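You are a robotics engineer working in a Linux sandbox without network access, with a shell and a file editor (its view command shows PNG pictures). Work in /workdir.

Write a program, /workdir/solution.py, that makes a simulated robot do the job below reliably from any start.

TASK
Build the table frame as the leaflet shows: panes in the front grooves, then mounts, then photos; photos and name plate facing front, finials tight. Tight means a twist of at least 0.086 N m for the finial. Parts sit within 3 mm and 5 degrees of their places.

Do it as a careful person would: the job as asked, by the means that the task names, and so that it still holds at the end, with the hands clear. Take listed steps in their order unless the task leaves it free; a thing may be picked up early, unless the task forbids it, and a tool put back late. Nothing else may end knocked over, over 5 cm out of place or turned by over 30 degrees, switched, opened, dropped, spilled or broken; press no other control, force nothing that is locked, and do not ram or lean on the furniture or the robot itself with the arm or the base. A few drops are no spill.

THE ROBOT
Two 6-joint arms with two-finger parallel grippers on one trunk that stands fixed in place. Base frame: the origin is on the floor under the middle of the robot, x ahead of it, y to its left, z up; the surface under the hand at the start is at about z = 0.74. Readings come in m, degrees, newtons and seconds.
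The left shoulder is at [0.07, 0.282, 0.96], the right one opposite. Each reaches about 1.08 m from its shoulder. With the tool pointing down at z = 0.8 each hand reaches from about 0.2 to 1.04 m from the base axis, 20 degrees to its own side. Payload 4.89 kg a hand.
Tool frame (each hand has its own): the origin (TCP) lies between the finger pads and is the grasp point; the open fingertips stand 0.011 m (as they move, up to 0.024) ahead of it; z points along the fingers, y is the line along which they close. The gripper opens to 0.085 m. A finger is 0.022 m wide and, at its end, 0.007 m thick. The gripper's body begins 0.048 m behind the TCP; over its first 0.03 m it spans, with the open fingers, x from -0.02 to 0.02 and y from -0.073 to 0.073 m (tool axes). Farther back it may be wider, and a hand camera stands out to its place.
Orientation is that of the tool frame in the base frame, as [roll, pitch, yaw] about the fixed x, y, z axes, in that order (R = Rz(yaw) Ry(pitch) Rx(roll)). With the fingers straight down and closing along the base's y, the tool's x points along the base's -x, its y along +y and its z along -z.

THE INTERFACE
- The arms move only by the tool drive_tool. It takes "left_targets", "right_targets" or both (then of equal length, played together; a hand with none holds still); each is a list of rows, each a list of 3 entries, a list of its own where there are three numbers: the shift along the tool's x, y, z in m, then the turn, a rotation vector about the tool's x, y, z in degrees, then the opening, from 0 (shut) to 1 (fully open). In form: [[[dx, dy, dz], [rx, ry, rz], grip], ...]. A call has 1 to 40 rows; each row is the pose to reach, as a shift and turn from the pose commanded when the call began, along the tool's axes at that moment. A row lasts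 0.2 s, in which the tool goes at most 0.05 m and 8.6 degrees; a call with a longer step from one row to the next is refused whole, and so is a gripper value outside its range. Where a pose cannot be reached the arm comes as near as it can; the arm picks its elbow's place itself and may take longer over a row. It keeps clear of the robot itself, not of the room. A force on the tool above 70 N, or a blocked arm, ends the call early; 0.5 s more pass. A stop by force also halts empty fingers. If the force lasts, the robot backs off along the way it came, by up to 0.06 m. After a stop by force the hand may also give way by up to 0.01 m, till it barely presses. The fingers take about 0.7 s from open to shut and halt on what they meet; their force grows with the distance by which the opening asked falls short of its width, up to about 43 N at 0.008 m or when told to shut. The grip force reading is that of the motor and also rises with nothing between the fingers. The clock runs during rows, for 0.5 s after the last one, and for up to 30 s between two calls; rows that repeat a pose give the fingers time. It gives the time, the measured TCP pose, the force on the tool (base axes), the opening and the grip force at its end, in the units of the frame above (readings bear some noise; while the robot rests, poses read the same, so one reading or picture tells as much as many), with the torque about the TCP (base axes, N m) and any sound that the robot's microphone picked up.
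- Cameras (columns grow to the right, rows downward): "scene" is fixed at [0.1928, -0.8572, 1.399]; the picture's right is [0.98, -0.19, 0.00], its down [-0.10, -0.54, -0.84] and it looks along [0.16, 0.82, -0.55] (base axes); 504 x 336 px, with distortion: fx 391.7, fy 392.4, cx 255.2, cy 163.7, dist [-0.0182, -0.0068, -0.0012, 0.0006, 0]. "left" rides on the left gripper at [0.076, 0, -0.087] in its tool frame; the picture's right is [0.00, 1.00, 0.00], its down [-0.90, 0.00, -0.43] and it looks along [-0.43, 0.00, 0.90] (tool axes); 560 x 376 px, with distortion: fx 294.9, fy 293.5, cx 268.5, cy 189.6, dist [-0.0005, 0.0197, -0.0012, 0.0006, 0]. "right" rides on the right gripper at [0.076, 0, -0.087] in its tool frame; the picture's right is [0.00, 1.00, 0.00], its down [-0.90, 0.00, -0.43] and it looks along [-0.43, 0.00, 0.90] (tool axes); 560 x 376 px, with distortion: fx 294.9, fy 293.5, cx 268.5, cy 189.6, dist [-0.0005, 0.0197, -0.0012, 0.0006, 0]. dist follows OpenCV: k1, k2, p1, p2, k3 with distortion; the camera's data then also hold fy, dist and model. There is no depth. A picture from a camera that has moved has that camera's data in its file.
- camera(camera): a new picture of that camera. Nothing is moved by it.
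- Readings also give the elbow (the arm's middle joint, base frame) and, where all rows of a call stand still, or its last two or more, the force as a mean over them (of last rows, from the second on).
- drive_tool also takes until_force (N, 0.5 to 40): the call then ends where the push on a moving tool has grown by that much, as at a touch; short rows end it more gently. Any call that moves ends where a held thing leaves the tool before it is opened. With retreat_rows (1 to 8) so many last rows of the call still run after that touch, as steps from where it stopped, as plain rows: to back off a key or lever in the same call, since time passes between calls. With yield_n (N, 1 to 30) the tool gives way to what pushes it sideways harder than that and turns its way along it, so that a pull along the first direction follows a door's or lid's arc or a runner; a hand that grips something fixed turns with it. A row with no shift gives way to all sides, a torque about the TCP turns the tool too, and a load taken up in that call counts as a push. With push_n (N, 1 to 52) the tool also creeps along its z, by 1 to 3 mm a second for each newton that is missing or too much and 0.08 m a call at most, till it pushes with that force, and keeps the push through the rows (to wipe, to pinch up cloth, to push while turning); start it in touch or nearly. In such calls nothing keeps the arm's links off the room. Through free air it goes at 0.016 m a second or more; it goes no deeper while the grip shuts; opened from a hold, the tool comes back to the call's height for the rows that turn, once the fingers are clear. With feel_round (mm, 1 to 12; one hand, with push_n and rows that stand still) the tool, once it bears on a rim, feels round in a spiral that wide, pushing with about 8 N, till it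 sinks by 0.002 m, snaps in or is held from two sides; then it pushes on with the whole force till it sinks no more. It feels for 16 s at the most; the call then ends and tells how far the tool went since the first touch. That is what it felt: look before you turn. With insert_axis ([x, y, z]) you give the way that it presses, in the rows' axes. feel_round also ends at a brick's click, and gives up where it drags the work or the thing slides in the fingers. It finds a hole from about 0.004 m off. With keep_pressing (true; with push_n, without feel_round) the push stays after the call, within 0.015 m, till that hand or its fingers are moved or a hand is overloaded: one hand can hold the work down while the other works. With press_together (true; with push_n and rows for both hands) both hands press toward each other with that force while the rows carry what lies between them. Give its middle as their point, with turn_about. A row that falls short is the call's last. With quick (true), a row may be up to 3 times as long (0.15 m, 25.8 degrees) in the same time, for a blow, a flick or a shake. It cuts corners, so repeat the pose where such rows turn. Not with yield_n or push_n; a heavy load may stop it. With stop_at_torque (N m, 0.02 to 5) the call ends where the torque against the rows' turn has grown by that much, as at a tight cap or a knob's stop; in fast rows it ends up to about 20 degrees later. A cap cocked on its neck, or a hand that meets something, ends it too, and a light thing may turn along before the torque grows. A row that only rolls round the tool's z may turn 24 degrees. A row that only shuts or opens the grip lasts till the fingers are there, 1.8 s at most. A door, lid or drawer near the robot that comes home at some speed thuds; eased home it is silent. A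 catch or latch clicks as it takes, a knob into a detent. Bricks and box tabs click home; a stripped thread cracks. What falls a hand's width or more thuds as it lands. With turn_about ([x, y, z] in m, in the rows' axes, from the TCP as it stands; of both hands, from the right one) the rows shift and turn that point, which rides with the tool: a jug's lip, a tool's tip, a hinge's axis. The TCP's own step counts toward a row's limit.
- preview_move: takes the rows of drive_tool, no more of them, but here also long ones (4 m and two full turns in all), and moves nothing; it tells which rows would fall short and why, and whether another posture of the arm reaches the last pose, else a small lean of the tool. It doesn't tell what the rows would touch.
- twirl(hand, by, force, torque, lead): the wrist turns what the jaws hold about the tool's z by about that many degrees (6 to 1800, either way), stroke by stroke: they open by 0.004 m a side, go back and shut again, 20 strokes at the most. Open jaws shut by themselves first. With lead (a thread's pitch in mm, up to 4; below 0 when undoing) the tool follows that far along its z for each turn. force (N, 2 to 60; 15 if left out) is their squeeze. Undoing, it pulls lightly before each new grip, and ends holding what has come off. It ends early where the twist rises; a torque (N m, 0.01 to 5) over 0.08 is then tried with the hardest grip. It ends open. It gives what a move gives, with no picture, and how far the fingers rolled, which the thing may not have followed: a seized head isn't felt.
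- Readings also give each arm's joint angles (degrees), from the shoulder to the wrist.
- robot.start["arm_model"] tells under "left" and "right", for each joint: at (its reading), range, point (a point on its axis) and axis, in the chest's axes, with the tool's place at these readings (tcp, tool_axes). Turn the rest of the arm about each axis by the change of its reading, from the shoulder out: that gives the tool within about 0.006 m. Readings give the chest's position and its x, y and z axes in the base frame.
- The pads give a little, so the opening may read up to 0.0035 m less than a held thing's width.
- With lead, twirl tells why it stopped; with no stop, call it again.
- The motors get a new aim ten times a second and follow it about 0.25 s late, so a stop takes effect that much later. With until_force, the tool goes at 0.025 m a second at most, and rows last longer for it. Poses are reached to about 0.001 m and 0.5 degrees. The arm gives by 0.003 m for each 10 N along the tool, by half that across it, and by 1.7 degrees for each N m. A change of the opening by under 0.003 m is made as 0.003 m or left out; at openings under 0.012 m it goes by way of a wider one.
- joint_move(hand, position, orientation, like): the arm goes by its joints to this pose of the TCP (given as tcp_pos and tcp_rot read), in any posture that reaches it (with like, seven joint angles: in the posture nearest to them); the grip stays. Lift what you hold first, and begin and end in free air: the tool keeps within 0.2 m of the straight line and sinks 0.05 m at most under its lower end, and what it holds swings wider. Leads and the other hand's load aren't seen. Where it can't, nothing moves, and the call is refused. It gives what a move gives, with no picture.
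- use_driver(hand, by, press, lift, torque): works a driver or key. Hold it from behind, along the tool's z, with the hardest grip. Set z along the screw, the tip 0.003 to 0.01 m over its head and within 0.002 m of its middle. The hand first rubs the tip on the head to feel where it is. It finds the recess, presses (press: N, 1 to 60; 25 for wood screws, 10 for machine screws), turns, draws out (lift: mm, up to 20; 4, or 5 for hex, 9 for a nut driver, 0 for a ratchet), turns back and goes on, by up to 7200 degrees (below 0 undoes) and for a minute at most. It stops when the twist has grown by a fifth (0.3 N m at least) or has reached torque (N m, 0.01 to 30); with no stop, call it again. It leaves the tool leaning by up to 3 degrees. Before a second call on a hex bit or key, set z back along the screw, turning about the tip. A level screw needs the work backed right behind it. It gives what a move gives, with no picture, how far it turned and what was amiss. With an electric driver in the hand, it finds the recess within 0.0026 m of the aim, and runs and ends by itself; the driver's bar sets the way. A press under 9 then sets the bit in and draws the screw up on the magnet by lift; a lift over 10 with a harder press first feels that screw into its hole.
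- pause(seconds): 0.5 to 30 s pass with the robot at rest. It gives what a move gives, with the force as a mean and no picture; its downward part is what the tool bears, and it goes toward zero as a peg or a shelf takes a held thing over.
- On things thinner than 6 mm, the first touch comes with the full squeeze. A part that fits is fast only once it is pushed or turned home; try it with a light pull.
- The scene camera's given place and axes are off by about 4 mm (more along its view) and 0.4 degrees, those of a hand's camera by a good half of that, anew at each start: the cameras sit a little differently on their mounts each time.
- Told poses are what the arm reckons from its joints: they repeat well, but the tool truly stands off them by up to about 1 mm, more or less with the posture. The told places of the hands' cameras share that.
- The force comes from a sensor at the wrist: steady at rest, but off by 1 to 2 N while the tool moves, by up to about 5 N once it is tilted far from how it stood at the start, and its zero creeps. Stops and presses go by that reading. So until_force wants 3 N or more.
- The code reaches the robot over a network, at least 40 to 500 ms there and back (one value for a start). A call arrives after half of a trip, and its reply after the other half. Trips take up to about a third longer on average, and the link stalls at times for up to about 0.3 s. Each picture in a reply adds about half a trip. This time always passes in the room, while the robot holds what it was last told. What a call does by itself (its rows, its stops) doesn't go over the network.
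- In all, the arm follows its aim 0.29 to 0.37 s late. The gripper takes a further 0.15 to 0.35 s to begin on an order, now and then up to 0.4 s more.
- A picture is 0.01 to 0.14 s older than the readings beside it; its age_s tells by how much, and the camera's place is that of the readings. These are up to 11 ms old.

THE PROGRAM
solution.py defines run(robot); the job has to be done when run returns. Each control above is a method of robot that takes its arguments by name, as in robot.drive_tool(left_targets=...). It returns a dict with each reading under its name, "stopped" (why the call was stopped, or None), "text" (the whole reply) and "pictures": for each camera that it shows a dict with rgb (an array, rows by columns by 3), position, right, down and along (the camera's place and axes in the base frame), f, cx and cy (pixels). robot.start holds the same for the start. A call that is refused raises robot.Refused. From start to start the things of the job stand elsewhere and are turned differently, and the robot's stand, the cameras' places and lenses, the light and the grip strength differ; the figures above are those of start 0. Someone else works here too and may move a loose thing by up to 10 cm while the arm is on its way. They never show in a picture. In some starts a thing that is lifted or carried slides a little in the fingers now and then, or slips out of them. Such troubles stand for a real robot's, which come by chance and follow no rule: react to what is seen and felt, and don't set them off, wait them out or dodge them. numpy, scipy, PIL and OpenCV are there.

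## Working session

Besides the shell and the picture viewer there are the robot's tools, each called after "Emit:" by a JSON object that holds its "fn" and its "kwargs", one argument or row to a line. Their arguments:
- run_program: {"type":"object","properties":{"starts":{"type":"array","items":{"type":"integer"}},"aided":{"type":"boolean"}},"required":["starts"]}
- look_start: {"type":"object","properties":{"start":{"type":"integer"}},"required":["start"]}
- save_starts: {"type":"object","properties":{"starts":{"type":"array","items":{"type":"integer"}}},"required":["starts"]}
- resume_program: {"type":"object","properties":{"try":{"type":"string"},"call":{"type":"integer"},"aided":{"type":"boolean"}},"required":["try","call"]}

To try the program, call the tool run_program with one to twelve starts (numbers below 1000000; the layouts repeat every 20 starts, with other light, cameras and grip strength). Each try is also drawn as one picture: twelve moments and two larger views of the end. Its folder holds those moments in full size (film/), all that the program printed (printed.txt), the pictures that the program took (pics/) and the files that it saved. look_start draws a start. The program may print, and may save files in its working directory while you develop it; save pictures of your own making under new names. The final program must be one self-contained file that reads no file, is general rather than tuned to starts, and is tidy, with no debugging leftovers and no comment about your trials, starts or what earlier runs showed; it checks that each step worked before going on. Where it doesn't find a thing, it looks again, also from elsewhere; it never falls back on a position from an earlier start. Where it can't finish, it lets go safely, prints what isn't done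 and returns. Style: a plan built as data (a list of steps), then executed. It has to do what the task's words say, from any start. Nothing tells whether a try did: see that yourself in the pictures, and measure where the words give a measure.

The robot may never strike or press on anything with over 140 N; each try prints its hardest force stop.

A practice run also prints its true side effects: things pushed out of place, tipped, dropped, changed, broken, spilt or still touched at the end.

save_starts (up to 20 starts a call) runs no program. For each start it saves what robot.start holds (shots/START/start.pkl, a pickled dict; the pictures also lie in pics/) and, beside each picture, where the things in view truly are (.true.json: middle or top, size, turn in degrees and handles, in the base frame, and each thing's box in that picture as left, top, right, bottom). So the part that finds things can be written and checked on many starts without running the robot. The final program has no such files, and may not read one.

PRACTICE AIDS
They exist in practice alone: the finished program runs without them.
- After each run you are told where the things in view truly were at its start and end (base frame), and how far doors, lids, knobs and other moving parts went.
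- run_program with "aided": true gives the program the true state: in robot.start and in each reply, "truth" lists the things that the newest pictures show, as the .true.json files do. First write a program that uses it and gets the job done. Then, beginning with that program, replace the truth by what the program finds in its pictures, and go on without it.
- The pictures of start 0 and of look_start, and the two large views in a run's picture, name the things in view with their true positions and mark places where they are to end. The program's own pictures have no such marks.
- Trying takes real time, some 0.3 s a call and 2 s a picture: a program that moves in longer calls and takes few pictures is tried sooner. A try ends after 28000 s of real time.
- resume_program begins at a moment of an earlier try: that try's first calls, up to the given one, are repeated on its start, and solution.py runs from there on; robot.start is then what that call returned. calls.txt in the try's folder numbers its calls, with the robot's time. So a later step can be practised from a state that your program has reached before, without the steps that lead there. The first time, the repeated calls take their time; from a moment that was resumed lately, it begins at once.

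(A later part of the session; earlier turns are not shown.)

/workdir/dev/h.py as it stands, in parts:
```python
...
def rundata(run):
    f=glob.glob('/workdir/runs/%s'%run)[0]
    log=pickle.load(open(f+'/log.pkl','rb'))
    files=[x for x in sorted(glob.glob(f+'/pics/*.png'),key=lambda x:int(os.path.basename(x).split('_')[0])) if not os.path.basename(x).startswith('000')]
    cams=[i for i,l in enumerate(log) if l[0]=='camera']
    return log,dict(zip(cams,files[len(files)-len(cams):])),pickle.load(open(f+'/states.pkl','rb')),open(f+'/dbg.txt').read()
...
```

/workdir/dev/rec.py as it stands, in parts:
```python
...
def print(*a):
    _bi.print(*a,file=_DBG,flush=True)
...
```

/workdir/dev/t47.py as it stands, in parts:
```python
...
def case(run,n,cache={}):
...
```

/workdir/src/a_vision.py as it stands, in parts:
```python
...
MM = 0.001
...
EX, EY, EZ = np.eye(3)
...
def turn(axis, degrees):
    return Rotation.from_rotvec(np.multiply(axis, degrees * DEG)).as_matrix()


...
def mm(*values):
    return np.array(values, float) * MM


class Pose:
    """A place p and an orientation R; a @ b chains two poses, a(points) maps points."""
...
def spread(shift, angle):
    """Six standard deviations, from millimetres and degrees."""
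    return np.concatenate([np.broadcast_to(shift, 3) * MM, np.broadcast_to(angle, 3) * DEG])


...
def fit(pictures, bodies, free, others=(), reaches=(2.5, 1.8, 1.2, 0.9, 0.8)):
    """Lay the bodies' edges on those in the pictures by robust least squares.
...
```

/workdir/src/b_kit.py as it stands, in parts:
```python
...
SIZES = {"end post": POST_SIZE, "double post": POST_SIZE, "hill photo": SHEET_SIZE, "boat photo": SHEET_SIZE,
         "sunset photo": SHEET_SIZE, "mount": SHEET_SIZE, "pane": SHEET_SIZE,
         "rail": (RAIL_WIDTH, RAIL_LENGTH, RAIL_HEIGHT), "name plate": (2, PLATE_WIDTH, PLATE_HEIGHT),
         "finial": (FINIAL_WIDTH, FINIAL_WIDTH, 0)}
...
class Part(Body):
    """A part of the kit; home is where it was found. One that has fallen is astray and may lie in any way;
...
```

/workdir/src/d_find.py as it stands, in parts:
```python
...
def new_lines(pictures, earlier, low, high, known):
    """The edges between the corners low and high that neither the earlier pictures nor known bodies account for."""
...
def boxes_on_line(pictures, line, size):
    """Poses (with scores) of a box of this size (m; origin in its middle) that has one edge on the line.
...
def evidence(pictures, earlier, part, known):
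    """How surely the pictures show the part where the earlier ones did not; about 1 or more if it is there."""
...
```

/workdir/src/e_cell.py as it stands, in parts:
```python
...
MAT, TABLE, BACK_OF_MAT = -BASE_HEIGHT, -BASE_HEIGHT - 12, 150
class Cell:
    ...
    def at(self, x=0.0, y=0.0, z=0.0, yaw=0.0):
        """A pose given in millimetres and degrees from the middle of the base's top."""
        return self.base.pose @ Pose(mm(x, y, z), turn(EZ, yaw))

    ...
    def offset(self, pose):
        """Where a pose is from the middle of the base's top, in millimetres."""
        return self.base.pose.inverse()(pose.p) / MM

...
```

Emit:
{"fn": "run_program", "kwargs": {
  "starts": [164,165,166,167,168,169,170,171]
}}

```text
start 164: the program ran to its end; ended at 2406 s after 791 calls; force stops 0; side effects: tf finial2 on the floor; picture: runs/025_start164/film.png
truly, at the start (base frame, m): end post middle [0.317, 0.2, 0.835], turned -90.0 degrees; double grooved post middle [0.417, 0.2, 0.835], turned -90.0 degrees; double grooved post middle [0.417, -0.3, 0.835], turned -90.0 degrees; end post middle [0.317, -0.3, 0.835], turned -90.0 degrees; small pane middle [0.302, 0.315, 0.815], turned -90.0 degrees; small window mount middle [0.562, 0.315, 0.815], turned -90.0 degrees; hill photo middle [0.417, -0.422, 0.815], turned -90.0 degrees; small pane middle [0.387, 0.315, 0.815], turned -90.0 degrees; small window mount middle [0.562, 0.195, 0.815], turned -90.0 degrees; boat photo middle [0.532, -0.408, 0.815], turned -90.0 degrees; small pane middle [0.472, 0.315, 0.815], turned -90.0 degrees; small window mount middle [0.562, -0.29, 0.815], turned -90.0 degrees; sunset photo middle [0.302, -0.408, 0.815], turned -90.0 degrees;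 top rail middle [0.385, -0.013, 0.758], turned 94.0 degrees; name plate middle [0.299, -0.05, 0.767], turned -90.0 degrees; finial middle [0.304, 0.153, 0.762], turned 112.0 degrees
truly, at the end (base frame, m): end post middle [0.462, 0.102, 0.845], turned -92.0 degrees; double grooved post middle [0.462, 0.001, 0.845], turned -92.0 degrees; double grooved post middle [0.462, -0.1, 0.845], turned 88.0 degrees; end post middle [0.462, -0.201, 0.845], turned 90.0 degrees; small pane middle [0.455, -0.151, 0.845], turned -90.0 degrees; small window mount middle [0.462, -0.15, 0.845], turned -89.0 degrees; hill photo middle [0.469, 0.052, 0.845], turned -90.0 degrees; small pane middle [0.455, -0.049, 0.845], turned -89.0 degrees; small window mount middle [0.462, 0.052, 0.845], turned -90.0 degrees; boat photo middle [0.468, -0.05, 0.845], turned -90.0 degrees; small pane middle [0.455, 0.052, 0.845], turned -90.0 degrees; small window mount middle [0.462, -0.049, 0.845], turned -89.0 degrees; sunset photo middle [0.469, -0.151, 0.845], turned -89.0 degrees; top rail middle [0.462, -0.051, 0.916], turned 90.0 degrees; name plate middle [0.434, -0.05, 0.788], turned -90.0 degrees; finial middle [0.462, 0.102, 0.935], turned 130.0 degrees

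start 165: the program ran to its end; ended at 2563 s after 835 calls; force stops 0; side effects: none; picture: runs/025_start165/film.png
truly, at the start (base frame, m): end post middle [0.317, 0.2, 0.835], turned -90.0 degrees; double grooved post middle [0.417, 0.2, 0.835], turned -90.0 degrees; double grooved post middle [0.417, -0.3, 0.835], turned -90.0 degrees; end post middle [0.317, -0.3, 0.835], turned -90.0 degrees; small pane middle [0.302, 0.315, 0.815], turned -90.0 degrees; small window mount middle [0.562, 0.315, 0.815], turned -90.0 degrees; hill photo middle [0.417, -0.422, 0.815], turned -90.0 degrees; small pane middle [0.387, 0.315, 0.815], turned -90.0 degrees; small window mount middle [0.562, 0.195, 0.815], turned -90.0 degrees; boat photo middle [0.532, -0.408, 0.815], turned -90.0 degrees; small pane middle [0.472, 0.315, 0.815], turned -90.0 degrees; small window mount middle [0.562, -0.29, 0.815], turned -90.0 degrees; sunset photo middle [0.302, -0.408, 0.815], turned -90.0 degrees; top rail middle [0.363, -0.022, 0.758], turned -92.0 degrees; name plate middle [0.299, -0.05, 0.767], turned -90.0 degrees; finial middle [0.314, 0.117, 0.762], turned 114.0 degrees
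truly, at the end (base frame, m): end post middle [0.462, 0.102, 0.845], turned -92.0 degrees; double grooved post middle [0.462, 0.0, 0.845], turned -92.0 degrees; double grooved post middle [0.462, -0.101, 0.845], turned -92.0 degrees; end post middle [0.462, -0.202, 0.845], turned 87.0 degrees; small pane middle [0.455, -0.151, 0.845], turned -90.0 degrees; small window mount middle [0.568, 0.017, 0.753], turned -89.0 degrees; hill photo middle [0.469, 0.051, 0.845], turned -90.0 degrees; small pane middle [0.455, -0.05, 0.845], turned -90.0 degrees; small window mount middle [0.463, 0.051, 0.845], turned -90.0 degrees; boat photo middle [0.468, -0.051, 0.845], turned -90.0 degrees; small pane middle [0.456, 0.052, 0.845], turned -90.0 degrees; small window mount middle [0.462, -0.051, 0.845], turned -90.0 degrees; sunset photo middle [0.468, -0.151, 0.845], turned -90.0 degrees; top rail middle [0.462, -0.049, 0.916], turned -90.0 degrees; name plate middle [0.434, -0.049, 0.788], turned -90.0 degrees; finial middle [0.462, 0.0, 0.935], turned 95.0 degrees

start 166: the program ran to its end; ended at 1927 s after 722 calls; force stops 0; side effects: none; picture: runs/025_start166/film.png
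truly, at the start (base frame, m): double grooved post middle [0.417, 0.2, 0.835], turned -90.0 degrees; double grooved post middle [0.417, -0.3, 0.835], turned -90.0 degrees; end post middle [0.317, -0.3, 0.835], turned -90.0 degrees; small window mount middle [0.562, 0.315, 0.815], turned -90.0 degrees; hill photo middle [0.417, -0.422, 0.815], turned -90.0 degrees; small pane middle [0.387, 0.315, 0.815], turned -90.0 degrees; small window mount middle [0.562, 0.195, 0.815], turned -90.0 degrees; boat photo middle [0.532, -0.408, 0.815], turned -90.0 degrees; small pane middle [0.472, 0.315, 0.815], turned -90.0 degrees; small window mount middle [0.562, -0.29, 0.815], turned -90.0 degrees; sunset photo middle [0.302, -0.408, 0.815], turned -90.0 degrees; top rail middle [0.359, -0.05, 0.758], turned -90.0 degrees; name plate middle [0.299, -0.05, 0.767], turned -90.0 degrees; finial middle [0.299, 0.09, 0.765], turned -90.0 degrees; finial middle [0.299, 0.03, 0.765], turned -90.0 degrees; finial middle [0.299, -0.13, 0.765], turned -90.0 degrees
truly, at the end (base frame, m): end post middle [0.462, 0.102, 0.845], turned -92.0 degrees; double grooved post middle [0.462, 0.0, 0.845], turned -91.0 degrees; double grooved post middle [0.463, -0.101, 0.845], turned -90.0 degrees; end post middle [0.462, -0.202, 0.845], turned 88.0 degrees; small pane middle [0.455, -0.151, 0.845], turned -90.0 degrees; small window mount middle [0.462, -0.152, 0.845], turned -90.0 degrees; hill photo middle [0.469, 0.051, 0.845], turned -90.0 degrees; small pane middle [0.572, -0.036, 0.753], turned -91.0 degrees; small window mount middle [0.462, 0.052, 0.845], turned -90.0 degrees; boat photo middle [0.469, -0.051, 0.845], turned -89.0 degrees; small pane middle [0.456, 0.052, 0.845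], turned -90.0 degrees; small window mount middle [0.462, -0.051, 0.845], turned -89.0 degrees; sunset photo middle [0.469, -0.152, 0.845], turned -90.0 degrees; top rail middle [0.462, -0.05, 0.916], turned -91.0 degrees; name plate middle [0.434, -0.051, 0.788], turned -91.0 degrees; finial middle [0.462, 0.102, 0.935], turned -61.0 degrees

start 167: the program ran to its end; ended at 2336 s after 863 calls; force stops 0; side effects: none; picture: runs/025_start167/film.png
truly, at the start (base frame, m): end post middle [0.317, 0.2, 0.835], turned -90.0 degrees; double grooved post middle [0.417, 0.2, 0.835], turned -90.0 degrees; double grooved post middle [0.417, -0.3, 0.835], turned -90.0 degrees; end post middle [0.317, -0.3, 0.835], turned -90.0 degrees; small pane middle [0.302, 0.315, 0.815], turned -90.0 degrees; small window mount middle [0.562, 0.315, 0.815], turned -90.0 degrees; hill photo middle [0.417, -0.422, 0.815], turned -90.0 degrees; small pane middle [0.387, 0.315, 0.815], turned -90.0 degrees; small window mount middle [0.562, 0.195, 0.815], turned -90.0 degrees; boat photo middle [0.532, -0.408, 0.815], turned -90.0 degrees; small pane middle [0.472, 0.315, 0.815], turned -90.0 degrees; small window mount middle [0.562, -0.29, 0.815], turned -90.0 degrees; sunset photo middle [0.302, -0.408, 0.815], turned -90.0 degrees; top rail middle [0.367, -0.09, 0.758], turned 93.0 degrees; name plate middle [0.299, -0.05, 0.767], turned -90.0 degrees; finial middle [0.304, 0.139, 0.762], turned -144.0 degrees
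truly, at the end (base frame, m): end post middle [0.462, 0.102, 0.845], turned -92.0 degrees; double grooved post middle [0.462, 0.001, 0.845], turned 88.0 degrees; double grooved post middle [0.462, -0.1, 0.845], turned -91.0 degrees; end post middle [0.462, -0.202, 0.845], turned 88.0 degrees; small pane middle [0.455, -0.151, 0.845], turned -90.0 degrees; small window mount middle [0.462, -0.152, 0.845], turned -90.0 degrees; hill photo middle [0.469, 0.052, 0.845], turned -90.0 degrees; small pane middle [0.455, -0.05, 0.845], turned -89.0 degrees; small window mount middle [0.462, 0.051, 0.845], turned -90.0 degrees; boat photo middle [0.469, -0.051, 0.845], turned -89.0 degrees; small pane middle [0.456, 0.052, 0.845], turned -90.0 degrees; small window mount middle [0.462, -0.049, 0.845], turned -89.0 degrees; sunset photo middle [0.469, -0.152, 0.845], turned -90.0 degrees; top rail middle [0.462, -0.051, 0.916], turned 90.0 degrees; name plate middle [0.434, -0.049, 0.788], turned -90.0 degrees; finial middle [0.462, 0.102, 0.935], turned 123.0 degrees

start 168: the program ran to its end; ended at 2329 s after 781 calls; force stops 0; side effects: none; picture: runs/025_start168/film.png
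truly, at the start (base frame, m): end post middle [0.317, 0.2, 0.835], turned -90.0 degrees; double grooved post middle [0.417, 0.2, 0.835], turned -90.0 degrees; double grooved post middle [0.417, -0.3, 0.835], turned -90.0 degrees; end post middle [0.317, -0.3, 0.835], turned -90.0 degrees; small pane middle [0.302, 0.315, 0.815], turned -90.0 degrees; small window mount middle [0.562, 0.315, 0.815], turned -90.0 degrees; hill photo middle [0.417, -0.422, 0.815], turned -90.0 degrees; small pane middle [0.387, 0.315, 0.815], turned -90.0 degrees; small window mount middle [0.562, 0.195, 0.815], turned -90.0 degrees; boat photo middle [0.532, -0.408, 0.815], turned -90.0 degrees; small pane middle [0.472, 0.315, 0.815], turned -90.0 degrees; small window mount middle [0.562, -0.29, 0.815], turned -90.0 degrees; sunset photo middle [0.302, -0.408, 0.815], turned -90.0 degrees; top rail middle [0.342, 0.001, 0.758], turned -92.0 degrees; name plate middle [0.299, -0.05, 0.767], turned -90.0 degrees; finial middle [0.299, 0.09, 0.765], turned -90.0 degrees
truly, at the end (base frame, m): end post middle [0.462, 0.102, 0.845], turned -92.0 degrees; double grooved post middle [0.462, 0.0, 0.845], turned -92.0 degrees; double grooved post middle [0.462, -0.101, 0.845], turned -92.0 degrees; end post middle [0.462, -0.202, 0.845], turned 88.0 degrees; small pane middle [0.455, -0.151, 0.845], turned -89.0 degrees; small window mount middle [0.462, -0.152, 0.845], turned -90.0 degrees; hill photo middle [0.469, 0.051, 0.845], turned -90.0 degrees; small pane middle [0.456, -0.051, 0.845], turned -90.0 degrees; small window mount middle [0.462, 0.051, 0.845], turned -90.0 degrees; boat photo middle [0.469, -0.051, 0.845], turned -90.0 degrees; small pane middle [0.456, 0.052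, 0.845], turned 90.0 degrees; small window mount middle [0.462, -0.051, 0.845], turned -90.0 degrees; sunset photo middle [0.469, -0.152, 0.845], turned -90.0 degrees; top rail middle [0.462, -0.05, 0.916], turned -90.0 degrees; name plate middle [0.434, -0.05, 0.788], turned -90.0 degrees; finial middle [0.462, 0.102, 0.935], turned -60.0 degrees

start 169: the program ran to its end; ended at 974 s after 503 calls; force stops 0; side effects: none; picture: runs/025_start169/film.png
truly, at the start (base frame, m): end post middle [0.317, 0.2, 0.835], turned -90.0 degrees; double grooved post middle [0.417, 0.2, 0.835], turned -90.0 degrees; double grooved post middle [0.417, -0.3, 0.835], turned -90.0 degrees; end post middle [0.317, -0.3, 0.835], turned -90.0 degrees; small pane middle [0.302, 0.315, 0.815], turned -90.0 degrees; small window mount middle [0.562, 0.315, 0.815], turned -90.0 degrees; hill photo middle [0.417, -0.422, 0.815], turned -90.0 degrees; small pane middle [0.387, 0.315, 0.815], turned -90.0 degrees; small window mount middle [0.562, 0.195, 0.815], turned -90.0 degrees; boat photo middle [0.532, -0.408, 0.815], turned -90.0 degrees; small pane middle [0.472, 0.315, 0.815], turned -90.0 degrees; small window mount middle [0.562, -0.29, 0.815], turned -90.0 degrees; sunset photo middle [0.302, -0.408, 0.815], turned -90.0 degrees; top rail middle [0.359, -0.05, 0.758], turned -90.0 degrees; name plate middle [0.299, -0.05, 0.767], turned -90.0 degrees; finial middle [0.286, 0.136, 0.762], turned -13.0 degrees
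truly, at the end (base frame, m): end post middle [0.462, -0.202, 0.845], turned 90.0 degrees; double grooved post middle [0.462, 0.001, 0.845], turned -90.0 degrees; double grooved post middle [0.462, -0.101, 0.845], turned -90.0 degrees; end post middle [0.382, -0.258, 0.835], turned -9.0 degrees; small pane middle [0.302, 0.315, 0.815], turned -90.0 degrees; small window mount middle [0.562, 0.315, 0.815], turned -90.0 degrees; hill photo middle [0.417, -0.422, 0.815], turned -90.0 degrees; small pane middle [0.387, 0.315, 0.815], turned -90.0 degrees; small window mount middle [0.562, 0.195, 0.815], turned -90.0 degrees; boat photo middle [0.532, -0.408, 0.815], turned -90.0 degrees; small pane middle [0.472, 0.315, 0.815], turned -90.0 degrees; small window mount middle [0.562, -0.29, 0.815], turned -90.0 degrees; sunset photo middle [0.302, -0.408, 0.815], turned -90.0 degrees; top rail middle [0.359, -0.05, 0.758], turned -90.0 degrees; name plate middle [0.299, -0.05, 0.767], turned -90.0 degrees; finial middle [0.286, 0.136, 0.762], turned -13.0 degrees

start 170: the program ran to its end; ended at 2020 s after 680 calls; force stops 0; side effects: none; picture: runs/025_start170/film.png
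truly, at the start (base frame, m): end post middle [0.317, 0.2, 0.835], turned -90.0 degrees; double grooved post middle [0.417, 0.2, 0.835], turned -90.0 degrees; double grooved post middle [0.417, -0.3, 0.835], turned -90.0 degrees; end post middle [0.317, -0.3, 0.835], turned -90.0 degrees; small window mount middle [0.562, 0.315, 0.815], turned -90.0 degrees; hill photo middle [0.417, -0.422, 0.815], turned -90.0 degrees; small window mount middle [0.562, 0.195, 0.815], turned -90.0 degrees; boat photo middle [0.532, -0.408, 0.815], turned -90.0 degrees; small pane middle [0.472, 0.315, 0.815], turned -90.0 degrees; small window mount middle [0.562, -0.29, 0.815], turned -90.0 degrees; sunset photo middle [0.302, -0.408, 0.815], turned -90.0 degrees; top rail middle [0.359, -0.05, 0.758], turned -90.0 degrees; name plate middle [0.299, -0.05, 0.767], turned -90.0 degrees; finial middle [0.311, 0.14, 0.762], turned 92.0 degrees; finial middle [0.299, 0.03, 0.765], turned -90.0 degrees; finial middle [0.299, -0.13, 0.765], turned -90.0 degrees
truly, at the end (base frame, m): end post middle [0.462, 0.101, 0.845], turned -92.0 degrees; double grooved post middle [0.462, 0.0, 0.845], turned -92.0 degrees; double grooved post middle [0.462, -0.101, 0.845], turned -92.0 degrees; end post middle [0.462, -0.202, 0.845], turned 87.0 degrees; small pane middle [0.456, -0.151, 0.845], turned -89.0 degrees; small window mount middle [0.462, -0.152, 0.845], turned -89.0 degrees; hill photo middle [0.469, 0.05, 0.845], turned -90.0 degrees; small pane middle [0.456, -0.051, 0.845], turned -90.0 degrees; small window mount middle [0.462, 0.051, 0.845], turned -90.0 degrees; boat photo middle [0.469, -0.051, 0.845], turned -90.0 degrees; small pane middle [0.456, 0.051, 0.845],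 turned -90.0 degrees; small window mount middle [0.462, -0.051, 0.845], turned -90.0 degrees; sunset photo middle [0.469, -0.153, 0.845], turned -90.0 degrees; top rail middle [0.463, -0.049, 0.916], turned -90.0 degrees; name plate middle [0.434, -0.051, 0.788], turned -91.0 degrees; finial middle [0.462, 0.101, 0.935], turned 100.0 degrees

start 171: the program ran to its end; ended at 1991 s after 686 calls; force stops 0; side effects: none; picture: runs/025_start171/film.png
truly, at the start (base frame, m): end post middle [0.317, 0.25, 0.835], turned -90.0 degrees; double grooved post middle [0.417, 0.25, 0.835], turned -90.0 degrees; double grooved post middle [0.417, -0.25, 0.835], turned -90.0 degrees; end post middle [0.317, -0.25, 0.835], turned -90.0 degrees; small pane middle [0.302, 0.365, 0.815], turned -90.0 degrees; small window mount middle [0.562, 0.365, 0.815], turned -90.0 degrees; hill photo middle [0.417, -0.372, 0.815], turned -90.0 degrees; small pane middle [0.387, 0.365, 0.815], turned -90.0 degrees; small window mount middle [0.562, 0.245, 0.815], turned -90.0 degrees; boat photo middle [0.532, -0.358, 0.815], turned -90.0 degrees; small pane middle [0.472, 0.365, 0.815], turned -90.0 degrees; small window mount middle [0.562, -0.24, 0.815], turned -90.0 degrees; sunset photo middle [0.302, -0.358, 0.815], turned -90.0 degrees; top rail middle [0.378, -0.042, 0.758], turned -87.0 degrees; name plate middle [0.299, 0.0, 0.767], turned -90.0 degrees; finial middle [0.288, 0.207, 0.762], turned -151.0 degrees
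truly, at the end (base frame, m): end post middle [0.462, 0.152, 0.845], turned -91.0 degrees; double grooved post middle [0.462, 0.051, 0.845], turned -92.0 degrees; double grooved post middle [0.462, -0.05, 0.845], turned -92.0 degrees; end post middle [0.462, -0.152, 0.845], turned 88.0 degrees; small pane middle [0.455, -0.1, 0.845], turned -90.0 degrees; small window mount middle [0.462, -0.102, 0.845], turned -90.0 degrees; hill photo middle [0.469, 0.102, 0.845], turned -90.0 degrees; small pane middle [0.456, 0.0, 0.845], turned -89.0 degrees; small window mount middle [0.463, 0.101, 0.845], turned -90.0 degrees; boat photo middle [0.469, -0.001, 0.845], turned -90.0 degrees; small pane middle [0.456, 0.102, 0.845], turned -90.0 degrees; small window mount middle [0.462, 0.001, 0.845], turned -90.0 degrees; sunset photo middle [0.468, -0.102, 0.845], turned -90.0 degrees; top rail middle [0.462, 0.001, 0.916], turned -90.0 degrees; name plate middle [0.434, 0.0, 0.788], turned -90.0 degrees; finial middle [0.462, 0.152, 0.935], turned 143.0 degrees
```

```bash
cd /workdir; ls runs/025_start165; grep -E "DROP|UNDONE|Stopping|GAVE|Traceback|^[a-z ]+ [0-9]: " runs/025*/dbg.txt | grep -v ": dropped" | sed -E 's/runs.025_start//; s/.dbg.txt:/ /' | cut -c1-110
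```

```text
calls.txt
dbg.txt
film
film.png
fits.pkl
log.pkl
pics
printed.txt
solution.py
states.pkl
164   DROP double post [ -9.19 -93.94  40.77]
164 finial 2: the finial slipped out of the fingers
164   GAVE UP no finial is to be seen
165   DROP mount [ 99.44 245.09  10.98]
165 mount 2: the mount slipped out of the fingers
165   DROP mount [ 17.36 -23.75 182.55]
165   GAVE UP the mount lies where the fingers cannot get at it
165   DROP finial [-162.44   80.12   25.5 ]
165 finial 2: the finial slipped out of the fingers
165   DROP name plate [-28.22   0.03  12.54]
166   DROP double post [-0.59 51.34 39.96]
166   DROP sunset photo [-118.24 -293.45  180.45]
166   DROP pane [ -6.9  100.61 157.84]
166   DROP pane [ -7.88   0.24 157.76]
166   GAVE UP the pane lies where the fingers cannot get at it
166   DROP finial [-163.43  140.08   25.34]
166   DROP finial [ -0.04 -49.68 173.17]
167   DROP end post [ -72.08 -200.45   30.03]
167   DROP double post [-5.2  72.48 40.01]
167   DROP hill photo [ -44.4  -371.88    9.89]
167   DROP mount [  0.36 101.69 157.65]
167 finial 3: the fingers did not get hold of the finial
168   DROP end post [-37.08 175.91  39.75]
168   DROP sunset photo [   6.14 -101.48  158.34]
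168   DROP pane [ -5.93 100.09 180.47]
168   DROP name plate [-27.65   0.3   12.  ]
169   DROP end post [ -60.13 -192.93   40.39]
169 end post 1: the end post is no longer where it was
169 end post 1: the end post is no longer where it was
169 end post 1: the end post is no longer where it was
169 end post 1: the end post is no longer where it was
169 end post 1: the end post is no longer where it was
169 end post 1: the end post is no longer where it was
169 end post 1: the end post is no longer where it was
169 end post 1: the end post is no longer where it was
169 end post 1: the end post is no longer where it was
169 end post 1: the end post is no longer where it was
169 end post 1: the end post is no longer where it was
169 end post 1: the end post is no longer where it was
169   GAVE UP the end post could not be fitted in 12 attempts
170   DROP end post [ -0.46 152.39  31.58]
170   DROP boat photo [  8.54   0.03 138.51]
170   DROP finial [-143.61  151.94   20.39]
170   DROP finial [-163.07 -140.04   25.62]
171 double post 2: the double post slipped out of the fingers
171   DROP pane [  8.15 327.65 181.9 ]
171 rail 1: the fingers met something on the way to the rail
```

```bash
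cd /workdir && grep -n "DROP mount \[ 17" -A12 runs/025_start165/dbg.txt | cut -c1-190; grep -n "DROP pane \[ -7" -A8 runs/025_start166/dbg.txt | cut -c1-190; grep -n "DROP end post" -A36 runs/025_start169/dbg.txt | cut -c1-210;  grep -n "finial slipped" -B8 -A10 runs/025_start164/dbg.txt | cut -c1-190; cat dev/m.py
```

```text
109:  DROP mount [ 17.36 -23.75 182.55]
110-mount 3: dropped
111-  VIEWS 'mount' [347, 349, 351, 353, 355, 358, 360, 362, 364, 366, 368]
112-  guess 0.29 [-0.04 -7.69  0.14  0.28 -3.77 -0.18]
113-  locate mount 80 [1.25 0.97 0.86 0.75 0.73 0.7 ] [474.37  18.22 906.62  -0.35 170.37   0.01]
114-  sought mount [33.92 68.15  0.29] [ 0.   -9.63  0.23] True
115-  GAVE UP the mount lies where the fingers cannot get at it
116-STEP 10 pane 0 [None] 372
117-  inspect pane 0.74 [ 10.   365.16 -29.42] [-0.32  0.32  0.19  0.    0.   -0.02]
118-  room 3.0 left [  0.     0.   135.01 127.28 127.28   0.  ] (20, 2.6) [ 0.  0. -1.]
119-  take pane 2.4 [ 0.32 -0.09  0.12  0.    0.2   0.16] [ 0.1 -0.7  0.2] 35.4
120-  watch 0.64 [ 0.   -0.04  0.48 -0.13 -0.04 -0.04] 2.4 384
121-  steady 1 False [-0.19 -0.27  1.15 -0.42 -0.19  0.1 ]
126:  DROP pane [ -7.88   0.24 157.76]
127-pane 2: dropped
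128-     #414 drive l t=774 [ 454.5  -49.2 1075.1] [-179.6, 0.4, 90.1] F [-1.4, 0.9, 0.0] w 0.02 heard: thud
129-  VIEWS 'pane' [420, 422, 424, 426, 428, 431, 433, 435, 437, 439, 441]
130-  guess 0.52 [-0.19 -0.42 10.56 -0.24  0.17 -0.02]
131-  guess 0.33 [ 0.15 -7.59 -0.1   0.51 -3.95 -0.32]
132-  locate pane 80 [1.1  1.07 0.75 0.72 0.69 0.66] [464.64  51.09 915.69 179.59  -1.17   2.51]
133-  sought pane [  6.18 100.46   7.04] [-0.39 -1.6  -0.74] True
134-  GAVE UP the pane lies where the fingers cannot get at it
18:  DROP end post [ -60.13 -192.93   40.39]
19-end post 4: dropped
20-  VIEWS 'end post' [92, 94, 96, 98, 100, 102]
21-  guess 0.12 [ 0.19  0.06 -0.14  0.03 -0.09  0.32]
22-  locate end post 80 [ 0.1  -0.01 -0.05 -0.07 -0.08 -0.08] [ 597.52 -287.09  838.57  -21.28 -114.52 -117.33]
23-  inspect end post 0.84 [-144.98  249.47   -9.5 ] [-0.09 -0.63 -0.18  0.    0.   -0.32]
24-  room 3.0 left [   0.      0.    120.    127.28 -127.28    0.  ] (38, 22.4) [ 0. -0. -1.]
25-  take end post 22.3 [ 0.43 -0.34  0.08 -0.   -0.   -0.05] [0.7 0.9 0.8] 31.4
26-  way [149, 149, 149, 149, 149, 149, 149, 149, 149, 149, 149, 149, 149, 159, 159, 169, 279, 289, 289, 289, 289, 289, 289, 289]
27-  watch 0.53 [-0.05  0.28  0.09  0.07  0.06  0.03] 22.3 116
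28-  steady 0 False [-0.42  0.12  0.41  0.17  0.06  0.09]
29-  probe (0, 0) False [ 0.09 -0.08 13.01  0.17 -0.04 -0.01] [ 0.1  0.5 -0.1]
30-  lower [-0.43  0.12 -0.19  0.17  0.06 -0.01] [-0.1  0.9  1.4]
31-  confirm end post 0.55 [-0.2   0.12 -0.07 -0.09  0.02  0.37] 127 282.7
32-STEP 2 double post 1 [None] 127
33-  inspect double post 0.66 [-45.11 249.79  -9.49] [-0.25 -0.29 -0.19  0.   -0.    0.59]
34-  room 3.0 left [  0.     0.   120.   127.28 127.28   0.  ] (38, 22.4) [ 0. -0. -1.]
35-  take double post 22.3 [ 0.03 -0.54  0.08 -0.3  -0.1   0.1 ] [0.3 0.7 0.5] 31.7
36-  way [150, 150, 160, 160, 160, 160, 160, 160, 160, 160]
37-  watch 0.7 [-0.02 -0.05  0.14 -0.08  0.03  0.  ] 22.3 141
38-  steady 2 False [ 0.21  0.3   0.07  0.19 -0.34  0.27]
39-  probe (0, 0) False [ 0.22 -0.22 12.77  0.09 -0.34  0.27] [0.8 0.7 0. ]
40-  lower [ 0.74 -0.12 -0.03  0.09 -0.34  0.27] [1.6 0.4 0.6]
41-  confirm double post 0.64 [ 0.34  0.04  0.04  0.05 -0.13  0.19] 154 332.1
42-STEP 3 end post 0 [None] 154
43-  found [('mount', 0.79, 100, 365, 0), ('mount', 0.7, 100, 245, 0), ('pane', 0.69, -75, 365, 0), ('pane', 0.63, 10, 365, 0), ('pane', 0.73, -160, 365, 0), ('end po', 0.38, -80, -209, 0), ('boat p', 0.71, 70,
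44-  inspect end post 0.3 [ -80.11 -208.92  -10.42] [-0.36  0.13 -0.07  0.    0.    2.85]
45-end post 1: the end post is no longer where it was
46-  found [('mount', 0.79, 100, 365, 0), ('mount', 0.71, 100, 245, 0), ('pane', 0.71, -75, 365, 0), ('pane', 0.74, -160, 365, 0), ('pane', 0.6, 10, 364, 0), ('end po', 0.27, -80, -209, 0), ('boat p', 0.69, 70,
47-  inspect end post 0.19 [ -80.13 -208.96  -10.15] [-0.13 -0.19 -0.03  0.    0.    5.13]
48-end post 1: the end post is no longer where it was
49-  found [('mount', 0.79, 100, 365, 0), ('mount', 0.7, 100, 245, 0), ('pane', 0.73, -75, 365, 0), ('pane', 0.64, 10, 365, 0), ('pane', 0.75, -160, 365, 0), ('end po', 0.27, -79, -208, 0), ('boat p', 0.7, 70, 
50-  inspect end post 0.26 [ -79.42 -209.33   -9.92] [ 0.15 -1.23 -0.01 -0.   -0.    5.88]
51-end post 1: the end post is no longer where it was
52-  found [('mount', 0.76, 100, 365, 0), ('mount', 0.69, 100, 245, 0), ('pane', 0.73, -75, 365, 0), ('pane', 0.59, 10, 364, 0), ('pane', 0.75, -160, 365, 0), ('end po', 0.26, -79, -208, 0), ('boat p', 0.7, 70,
53-  inspect end post 0.23 [ -79.64 -209.46  -10.05] [ 0.04 -1.14 -0.01  0.   -0.    5.82]
54-end post 1: the end post is no longer where it was
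150-  inspect finial 0.8 [-171.59   94.72  -19.12] [-0.33  0.29  0.15  0.66  0.    0.  ]
151-  room 3.0 left [-17.91   0.     2.1  142.8   -0.   109.58] (33, 21) [-0.25  0.06 -0.97]
152-  take finial 20.3 [-0.42  0.05 -0.45  0.43  0.1   0.11] [ 0.5 -0.5  0.7] 19.5
153-  gripped 463
154-  lifted 465 20.299999999999997 [ 0.3 -0.5 -0.8] [-10.49  -0.   -38.75   0.33   0.1    0.11]
155-  stand -75.10052679344751 -55 [  3.     0.    18.3  142.71   0.   109.7 ] [-115.    135.78   -3.43]
156-  way [38, 38, 38, 38, 38, 38, 38, 38, 38, 38, 38, 38, 38, 38, 38, 38, 38, 38, 38, 38, 38, 38, 38, 38, 38, 38, 38, 38, 58, 58, 58, 58, 58, 58, 58, 58, 58, 58, 58]
157-     #466 drive l t=1157 [304.2  53.4 820.9] [-177.5, 4.7, 40.2] F [-0.5, -0.4, 0.2] w 0.0 stopped in row 9 (left hand): the held thing left the tool
158:finial 2: the finial slipped out of the fingers
159-     #467 drive l t=1159 [304.2  53.5 820.9] [-177.5, 4.7, 40.2] F [0.0, -1.1, 0.3] w 0.0101 heard: thud
160-  VIEWS 'finial' [473, 475, 477, 479, 481, 483, 486, 488, 490, 492, 494]
161-  guess 0.16 [  0.83  -0.17 -11.24  -0.7    0.46  -0.14]
162-  finials [(0.82, -163, -140, -14, 0), (0.82, -155, 204, -19, 89), (0.8, -163, -80, -15, 0)]
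163-  inspect finial 0.69 [-162.96  -79.83  -14.46] [-0.15  0.   -0.06 -0.   -0.   -0.  ]
164-  room 3.0 right [   0.      0.     15.21  127.28 -127.28   -0.  ] (34, 21) [ 0.  0. -1.]
165-  take finial 20.7 [-0.25  0.35  0.22  0.4   0.1  -0.3 ] [0.  0.2 0.7] 19.9
166-  way [40, 40, 40, 110, 140, 170, 190, 200, 200, 200]
167-  watch 0.78 [ 0.06 -0.15  0.02 -0.36 -0.02 -0.  ] 20.7 507
168-  steady 0 False [ 0.23  0.24  0.04 -0.15  0.2  -0.14]
import sys,glob,os,pickle,cv2,numpy as np
run=sys.argv[1]; out=sys.argv[2]; calls=sys.argv[3:]
f='/workdir/runs/'+run
log=pickle.load(open(f+'/log.pkl','rb'))
files=[x for x in sorted(glob.glob(f+'/pics/*.png'),key=lambda x:int(os.path.basename(x).split('_')[0])) if not os.path.basename(x).startswith('000')]
cams=[i for i,l in enumerate(log) if l[0]=='camera']; F=dict(zip(cams,files[len(files)-len(cams):]))
ims=[]
for c in calls:
    crop=None
    if ':' in c: c,*crop=c.split(':'); crop=list(map(int,crop))
    c=min(F,key=lambda k:abs(k-int(c))); im=cv2.imread(F[c])
    if crop: x,y,r=crop; im=im[max(y-r*2//3,0):y+r*2//3,max(x-r,0):x+r]
    im=cv2.resize(im,(560,376),interpolation=cv2.INTER_CUBIC); cv2.putText(im,str(c),(5,20),0,0.7,(0,255,255),2); ims.append(im)
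n=3 if len(ims)>4 else 2
while len(ims)%n: ims.append(ims[0]*0)
cv2.imwrite(out,np.vstack([np.hstack(ims[i:i+n]) for i in range(0,len(ims),n)]))
```

```bash
cd /workdir && python3 dev/m.py 025_start165 v/a.png 347 349 351 353 355 360 && python3 dev/m.py 025_start166 v/b.png 420 422 424 426 428 433
```

```text
(no output)
```

View /workdir/v/a.png

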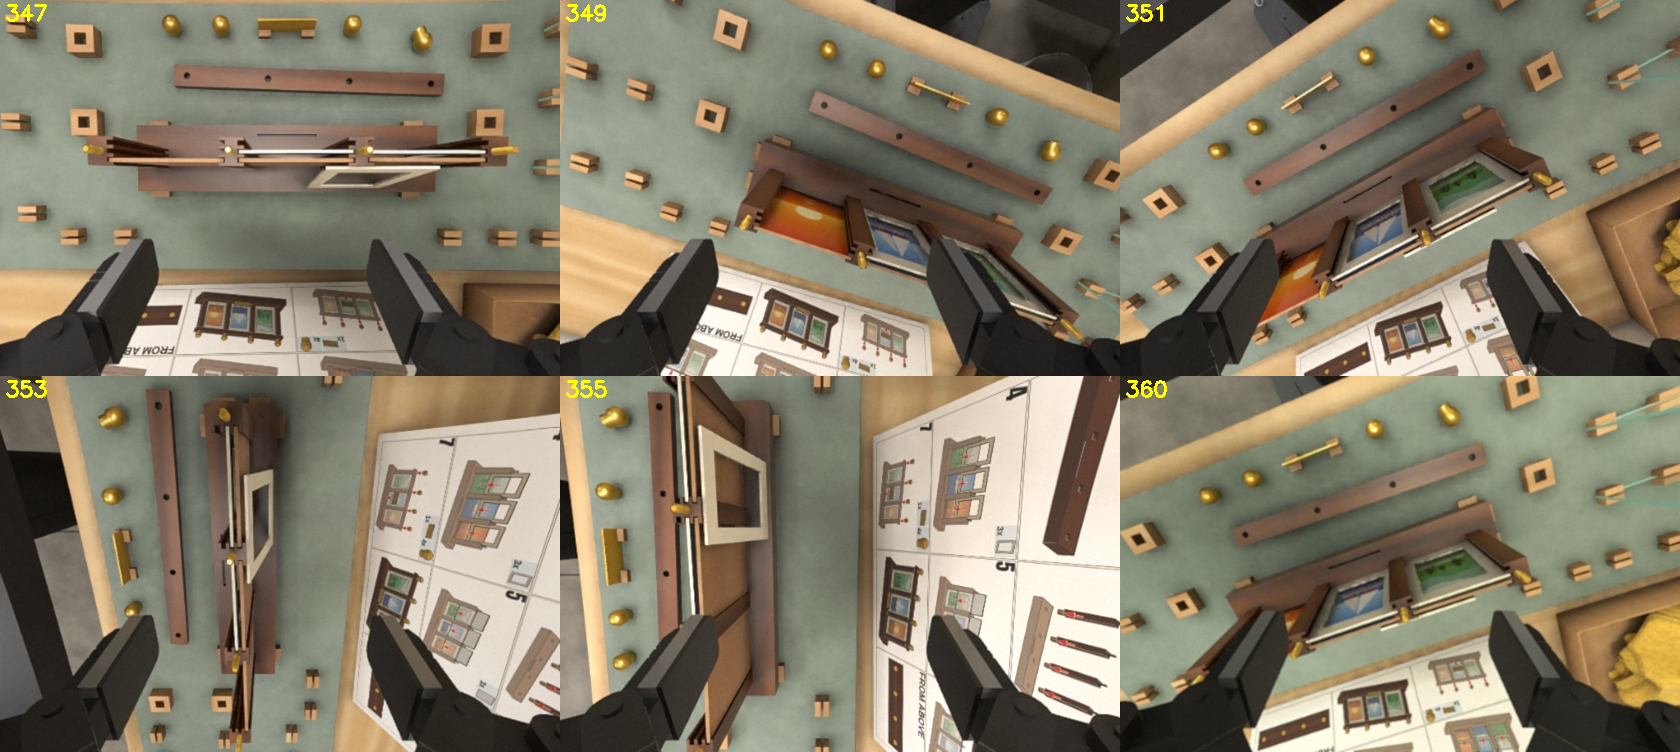

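View /workdir/v/b.png

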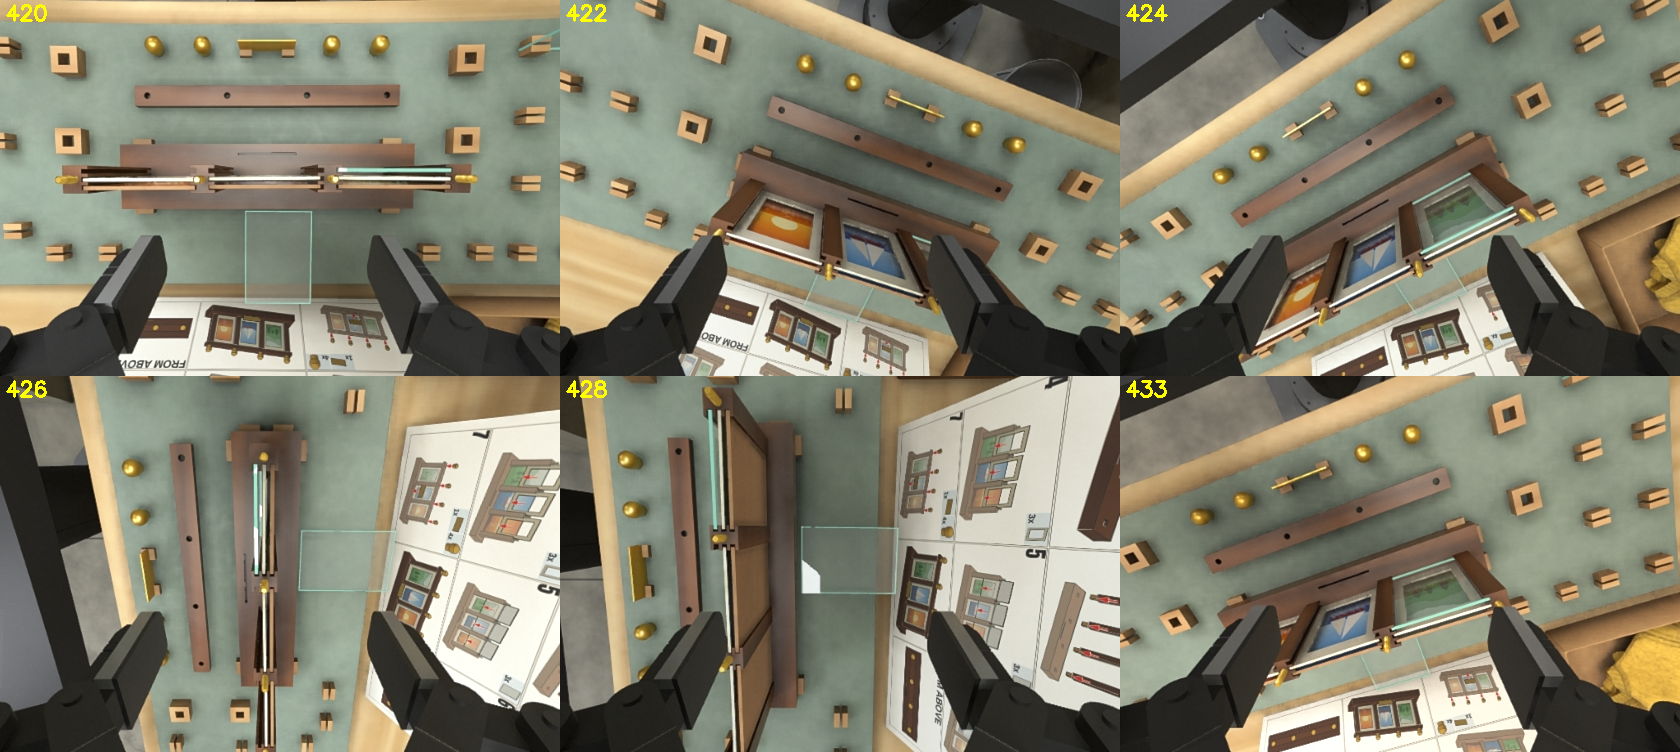

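```bash
cd /workdir && python3 dev/m.py 025_start169 v/a.png 92 94 96 98 100 102; cat > dev/t60.py <<'P'
exec(open('/workdir/dev/t47.py').read().split("if __name__")[0])
run='025_start169'; n=[s[1] for s in rundata(run)[2] if str(s[0]).startswith('seek')][0]
cell,kind,P,x,y=case(run,n)
low, high = cell.at(x - 250, y - 280, TABLE - 4).p, cell.at(min(x + 250, 280), y + 280, 290).p
L=new_lines(P,cell.first_pictures,low,high,cell.known)
T=np.array([0.382,-0.258,0.835]); print(len(L))
size=mm(*SIZES[kind])
for i,l in enumerate(L):
    if np.linalg.norm((l-T)[:,:2],axis=1).max()<0.02:
        print(i,(l-T)/MM,[(round(s,2),((b.p-T)/MM).round().tolist()) for s,b in sorted(boxes_on_line(P,l,size),key=lambda p:-p[0])[:2]])
boxes=sorted([b for l in L[:80] for b in boxes_on_line(P,l,size)],key=lambda p:-p[0])
print([(round(s,2),cell.offset(b).round().astype(int).tolist()) for s,b in boxes[:25]])
for yaw in (-9,81,171,261):
    part=Part(kind,Pose(T-mm(0,0,63),turn(EZ,yaw+90))); sh=fit(P,[part],{part:spread(3,3)},cell.known,(2.5,1.5,1,0.8))[part]
    print(yaw,sh,evidence(P,cell.first_pictures,part,cell.known),cell.offset(part.pose))
P
python3 dev/t60.py
```

```text
248
133 [[ 11.94   8.23  67.02]
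 [ 11.75   7.53 -18.91]] [(np.float64(0.45), [-1.0, -1.0, 2.0]), (np.float64(0.44), [-0.0, -1.0, 0.0])]
216 [[11.21 11.55 68.17]
 [-8.35 13.21 66.85]] [(np.float64(0.17), [54.0, -2.0, 60.0]), (np.float64(0.16), [52.0, -5.0, 64.0])]
[(np.float64(0.45), [157, -2, 18]), (np.float64(0.44), [127, -135, 57]), (np.float64(0.43), [160, -26, 11]), (np.float64(0.43), [140, -140, 188]), (np.float64(0.42), [22, -358, 173]), (np.float64(0.42), [156, -146, 68]), (np.float64(0.42), [137, -173, 59]), (np.float64(0.42), [35, -362, 146]), (np.float64(0.42), [128, -136, 57]), (np.float64(0.42), [-128, -173, 237]), (np.float64(0.42), [137, -174, 59]), (np.float64(0.41), [-58, -56, 232]), (np.float64(0.4), [-129, -179, 232]), (np.float64(0.4), [-113, -170, 269]), (np.float64(0.4), [115, -135, 70]), (np.float64(0.4), [167, -26, 9]), (np.float64(0.4), [39, -366, 135]), (np.float64(0.4), [-137, -74, 117]), (np.float64(0.39), [156, -145, 68]), (np.float64(0.39), [-124, -172, 241]), (np.float64(0.39), [141, -140, 185]), (np.float64(0.39), [-126, -182, 240]), (np.float64(0.39), [167, -26, 9]), (np.float64(0.39), [-129, -190, 233]), (np.float64(0.39), [-64, -123, 241])]
-9 0.6390173929774629 0.7054922616211002 [ -79.72 -208.15   -9.98]
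81 0.3401598153751137 0.41777206968906 [ -79.63 -208.26   -9.29]
171 0.4963296493492031 0.5607564960854272 [ -80.16 -208.15  -10.01]
261 0.3288473171657986 0.41912776814393027 [ -79.68 -208.3    -9.48]
```

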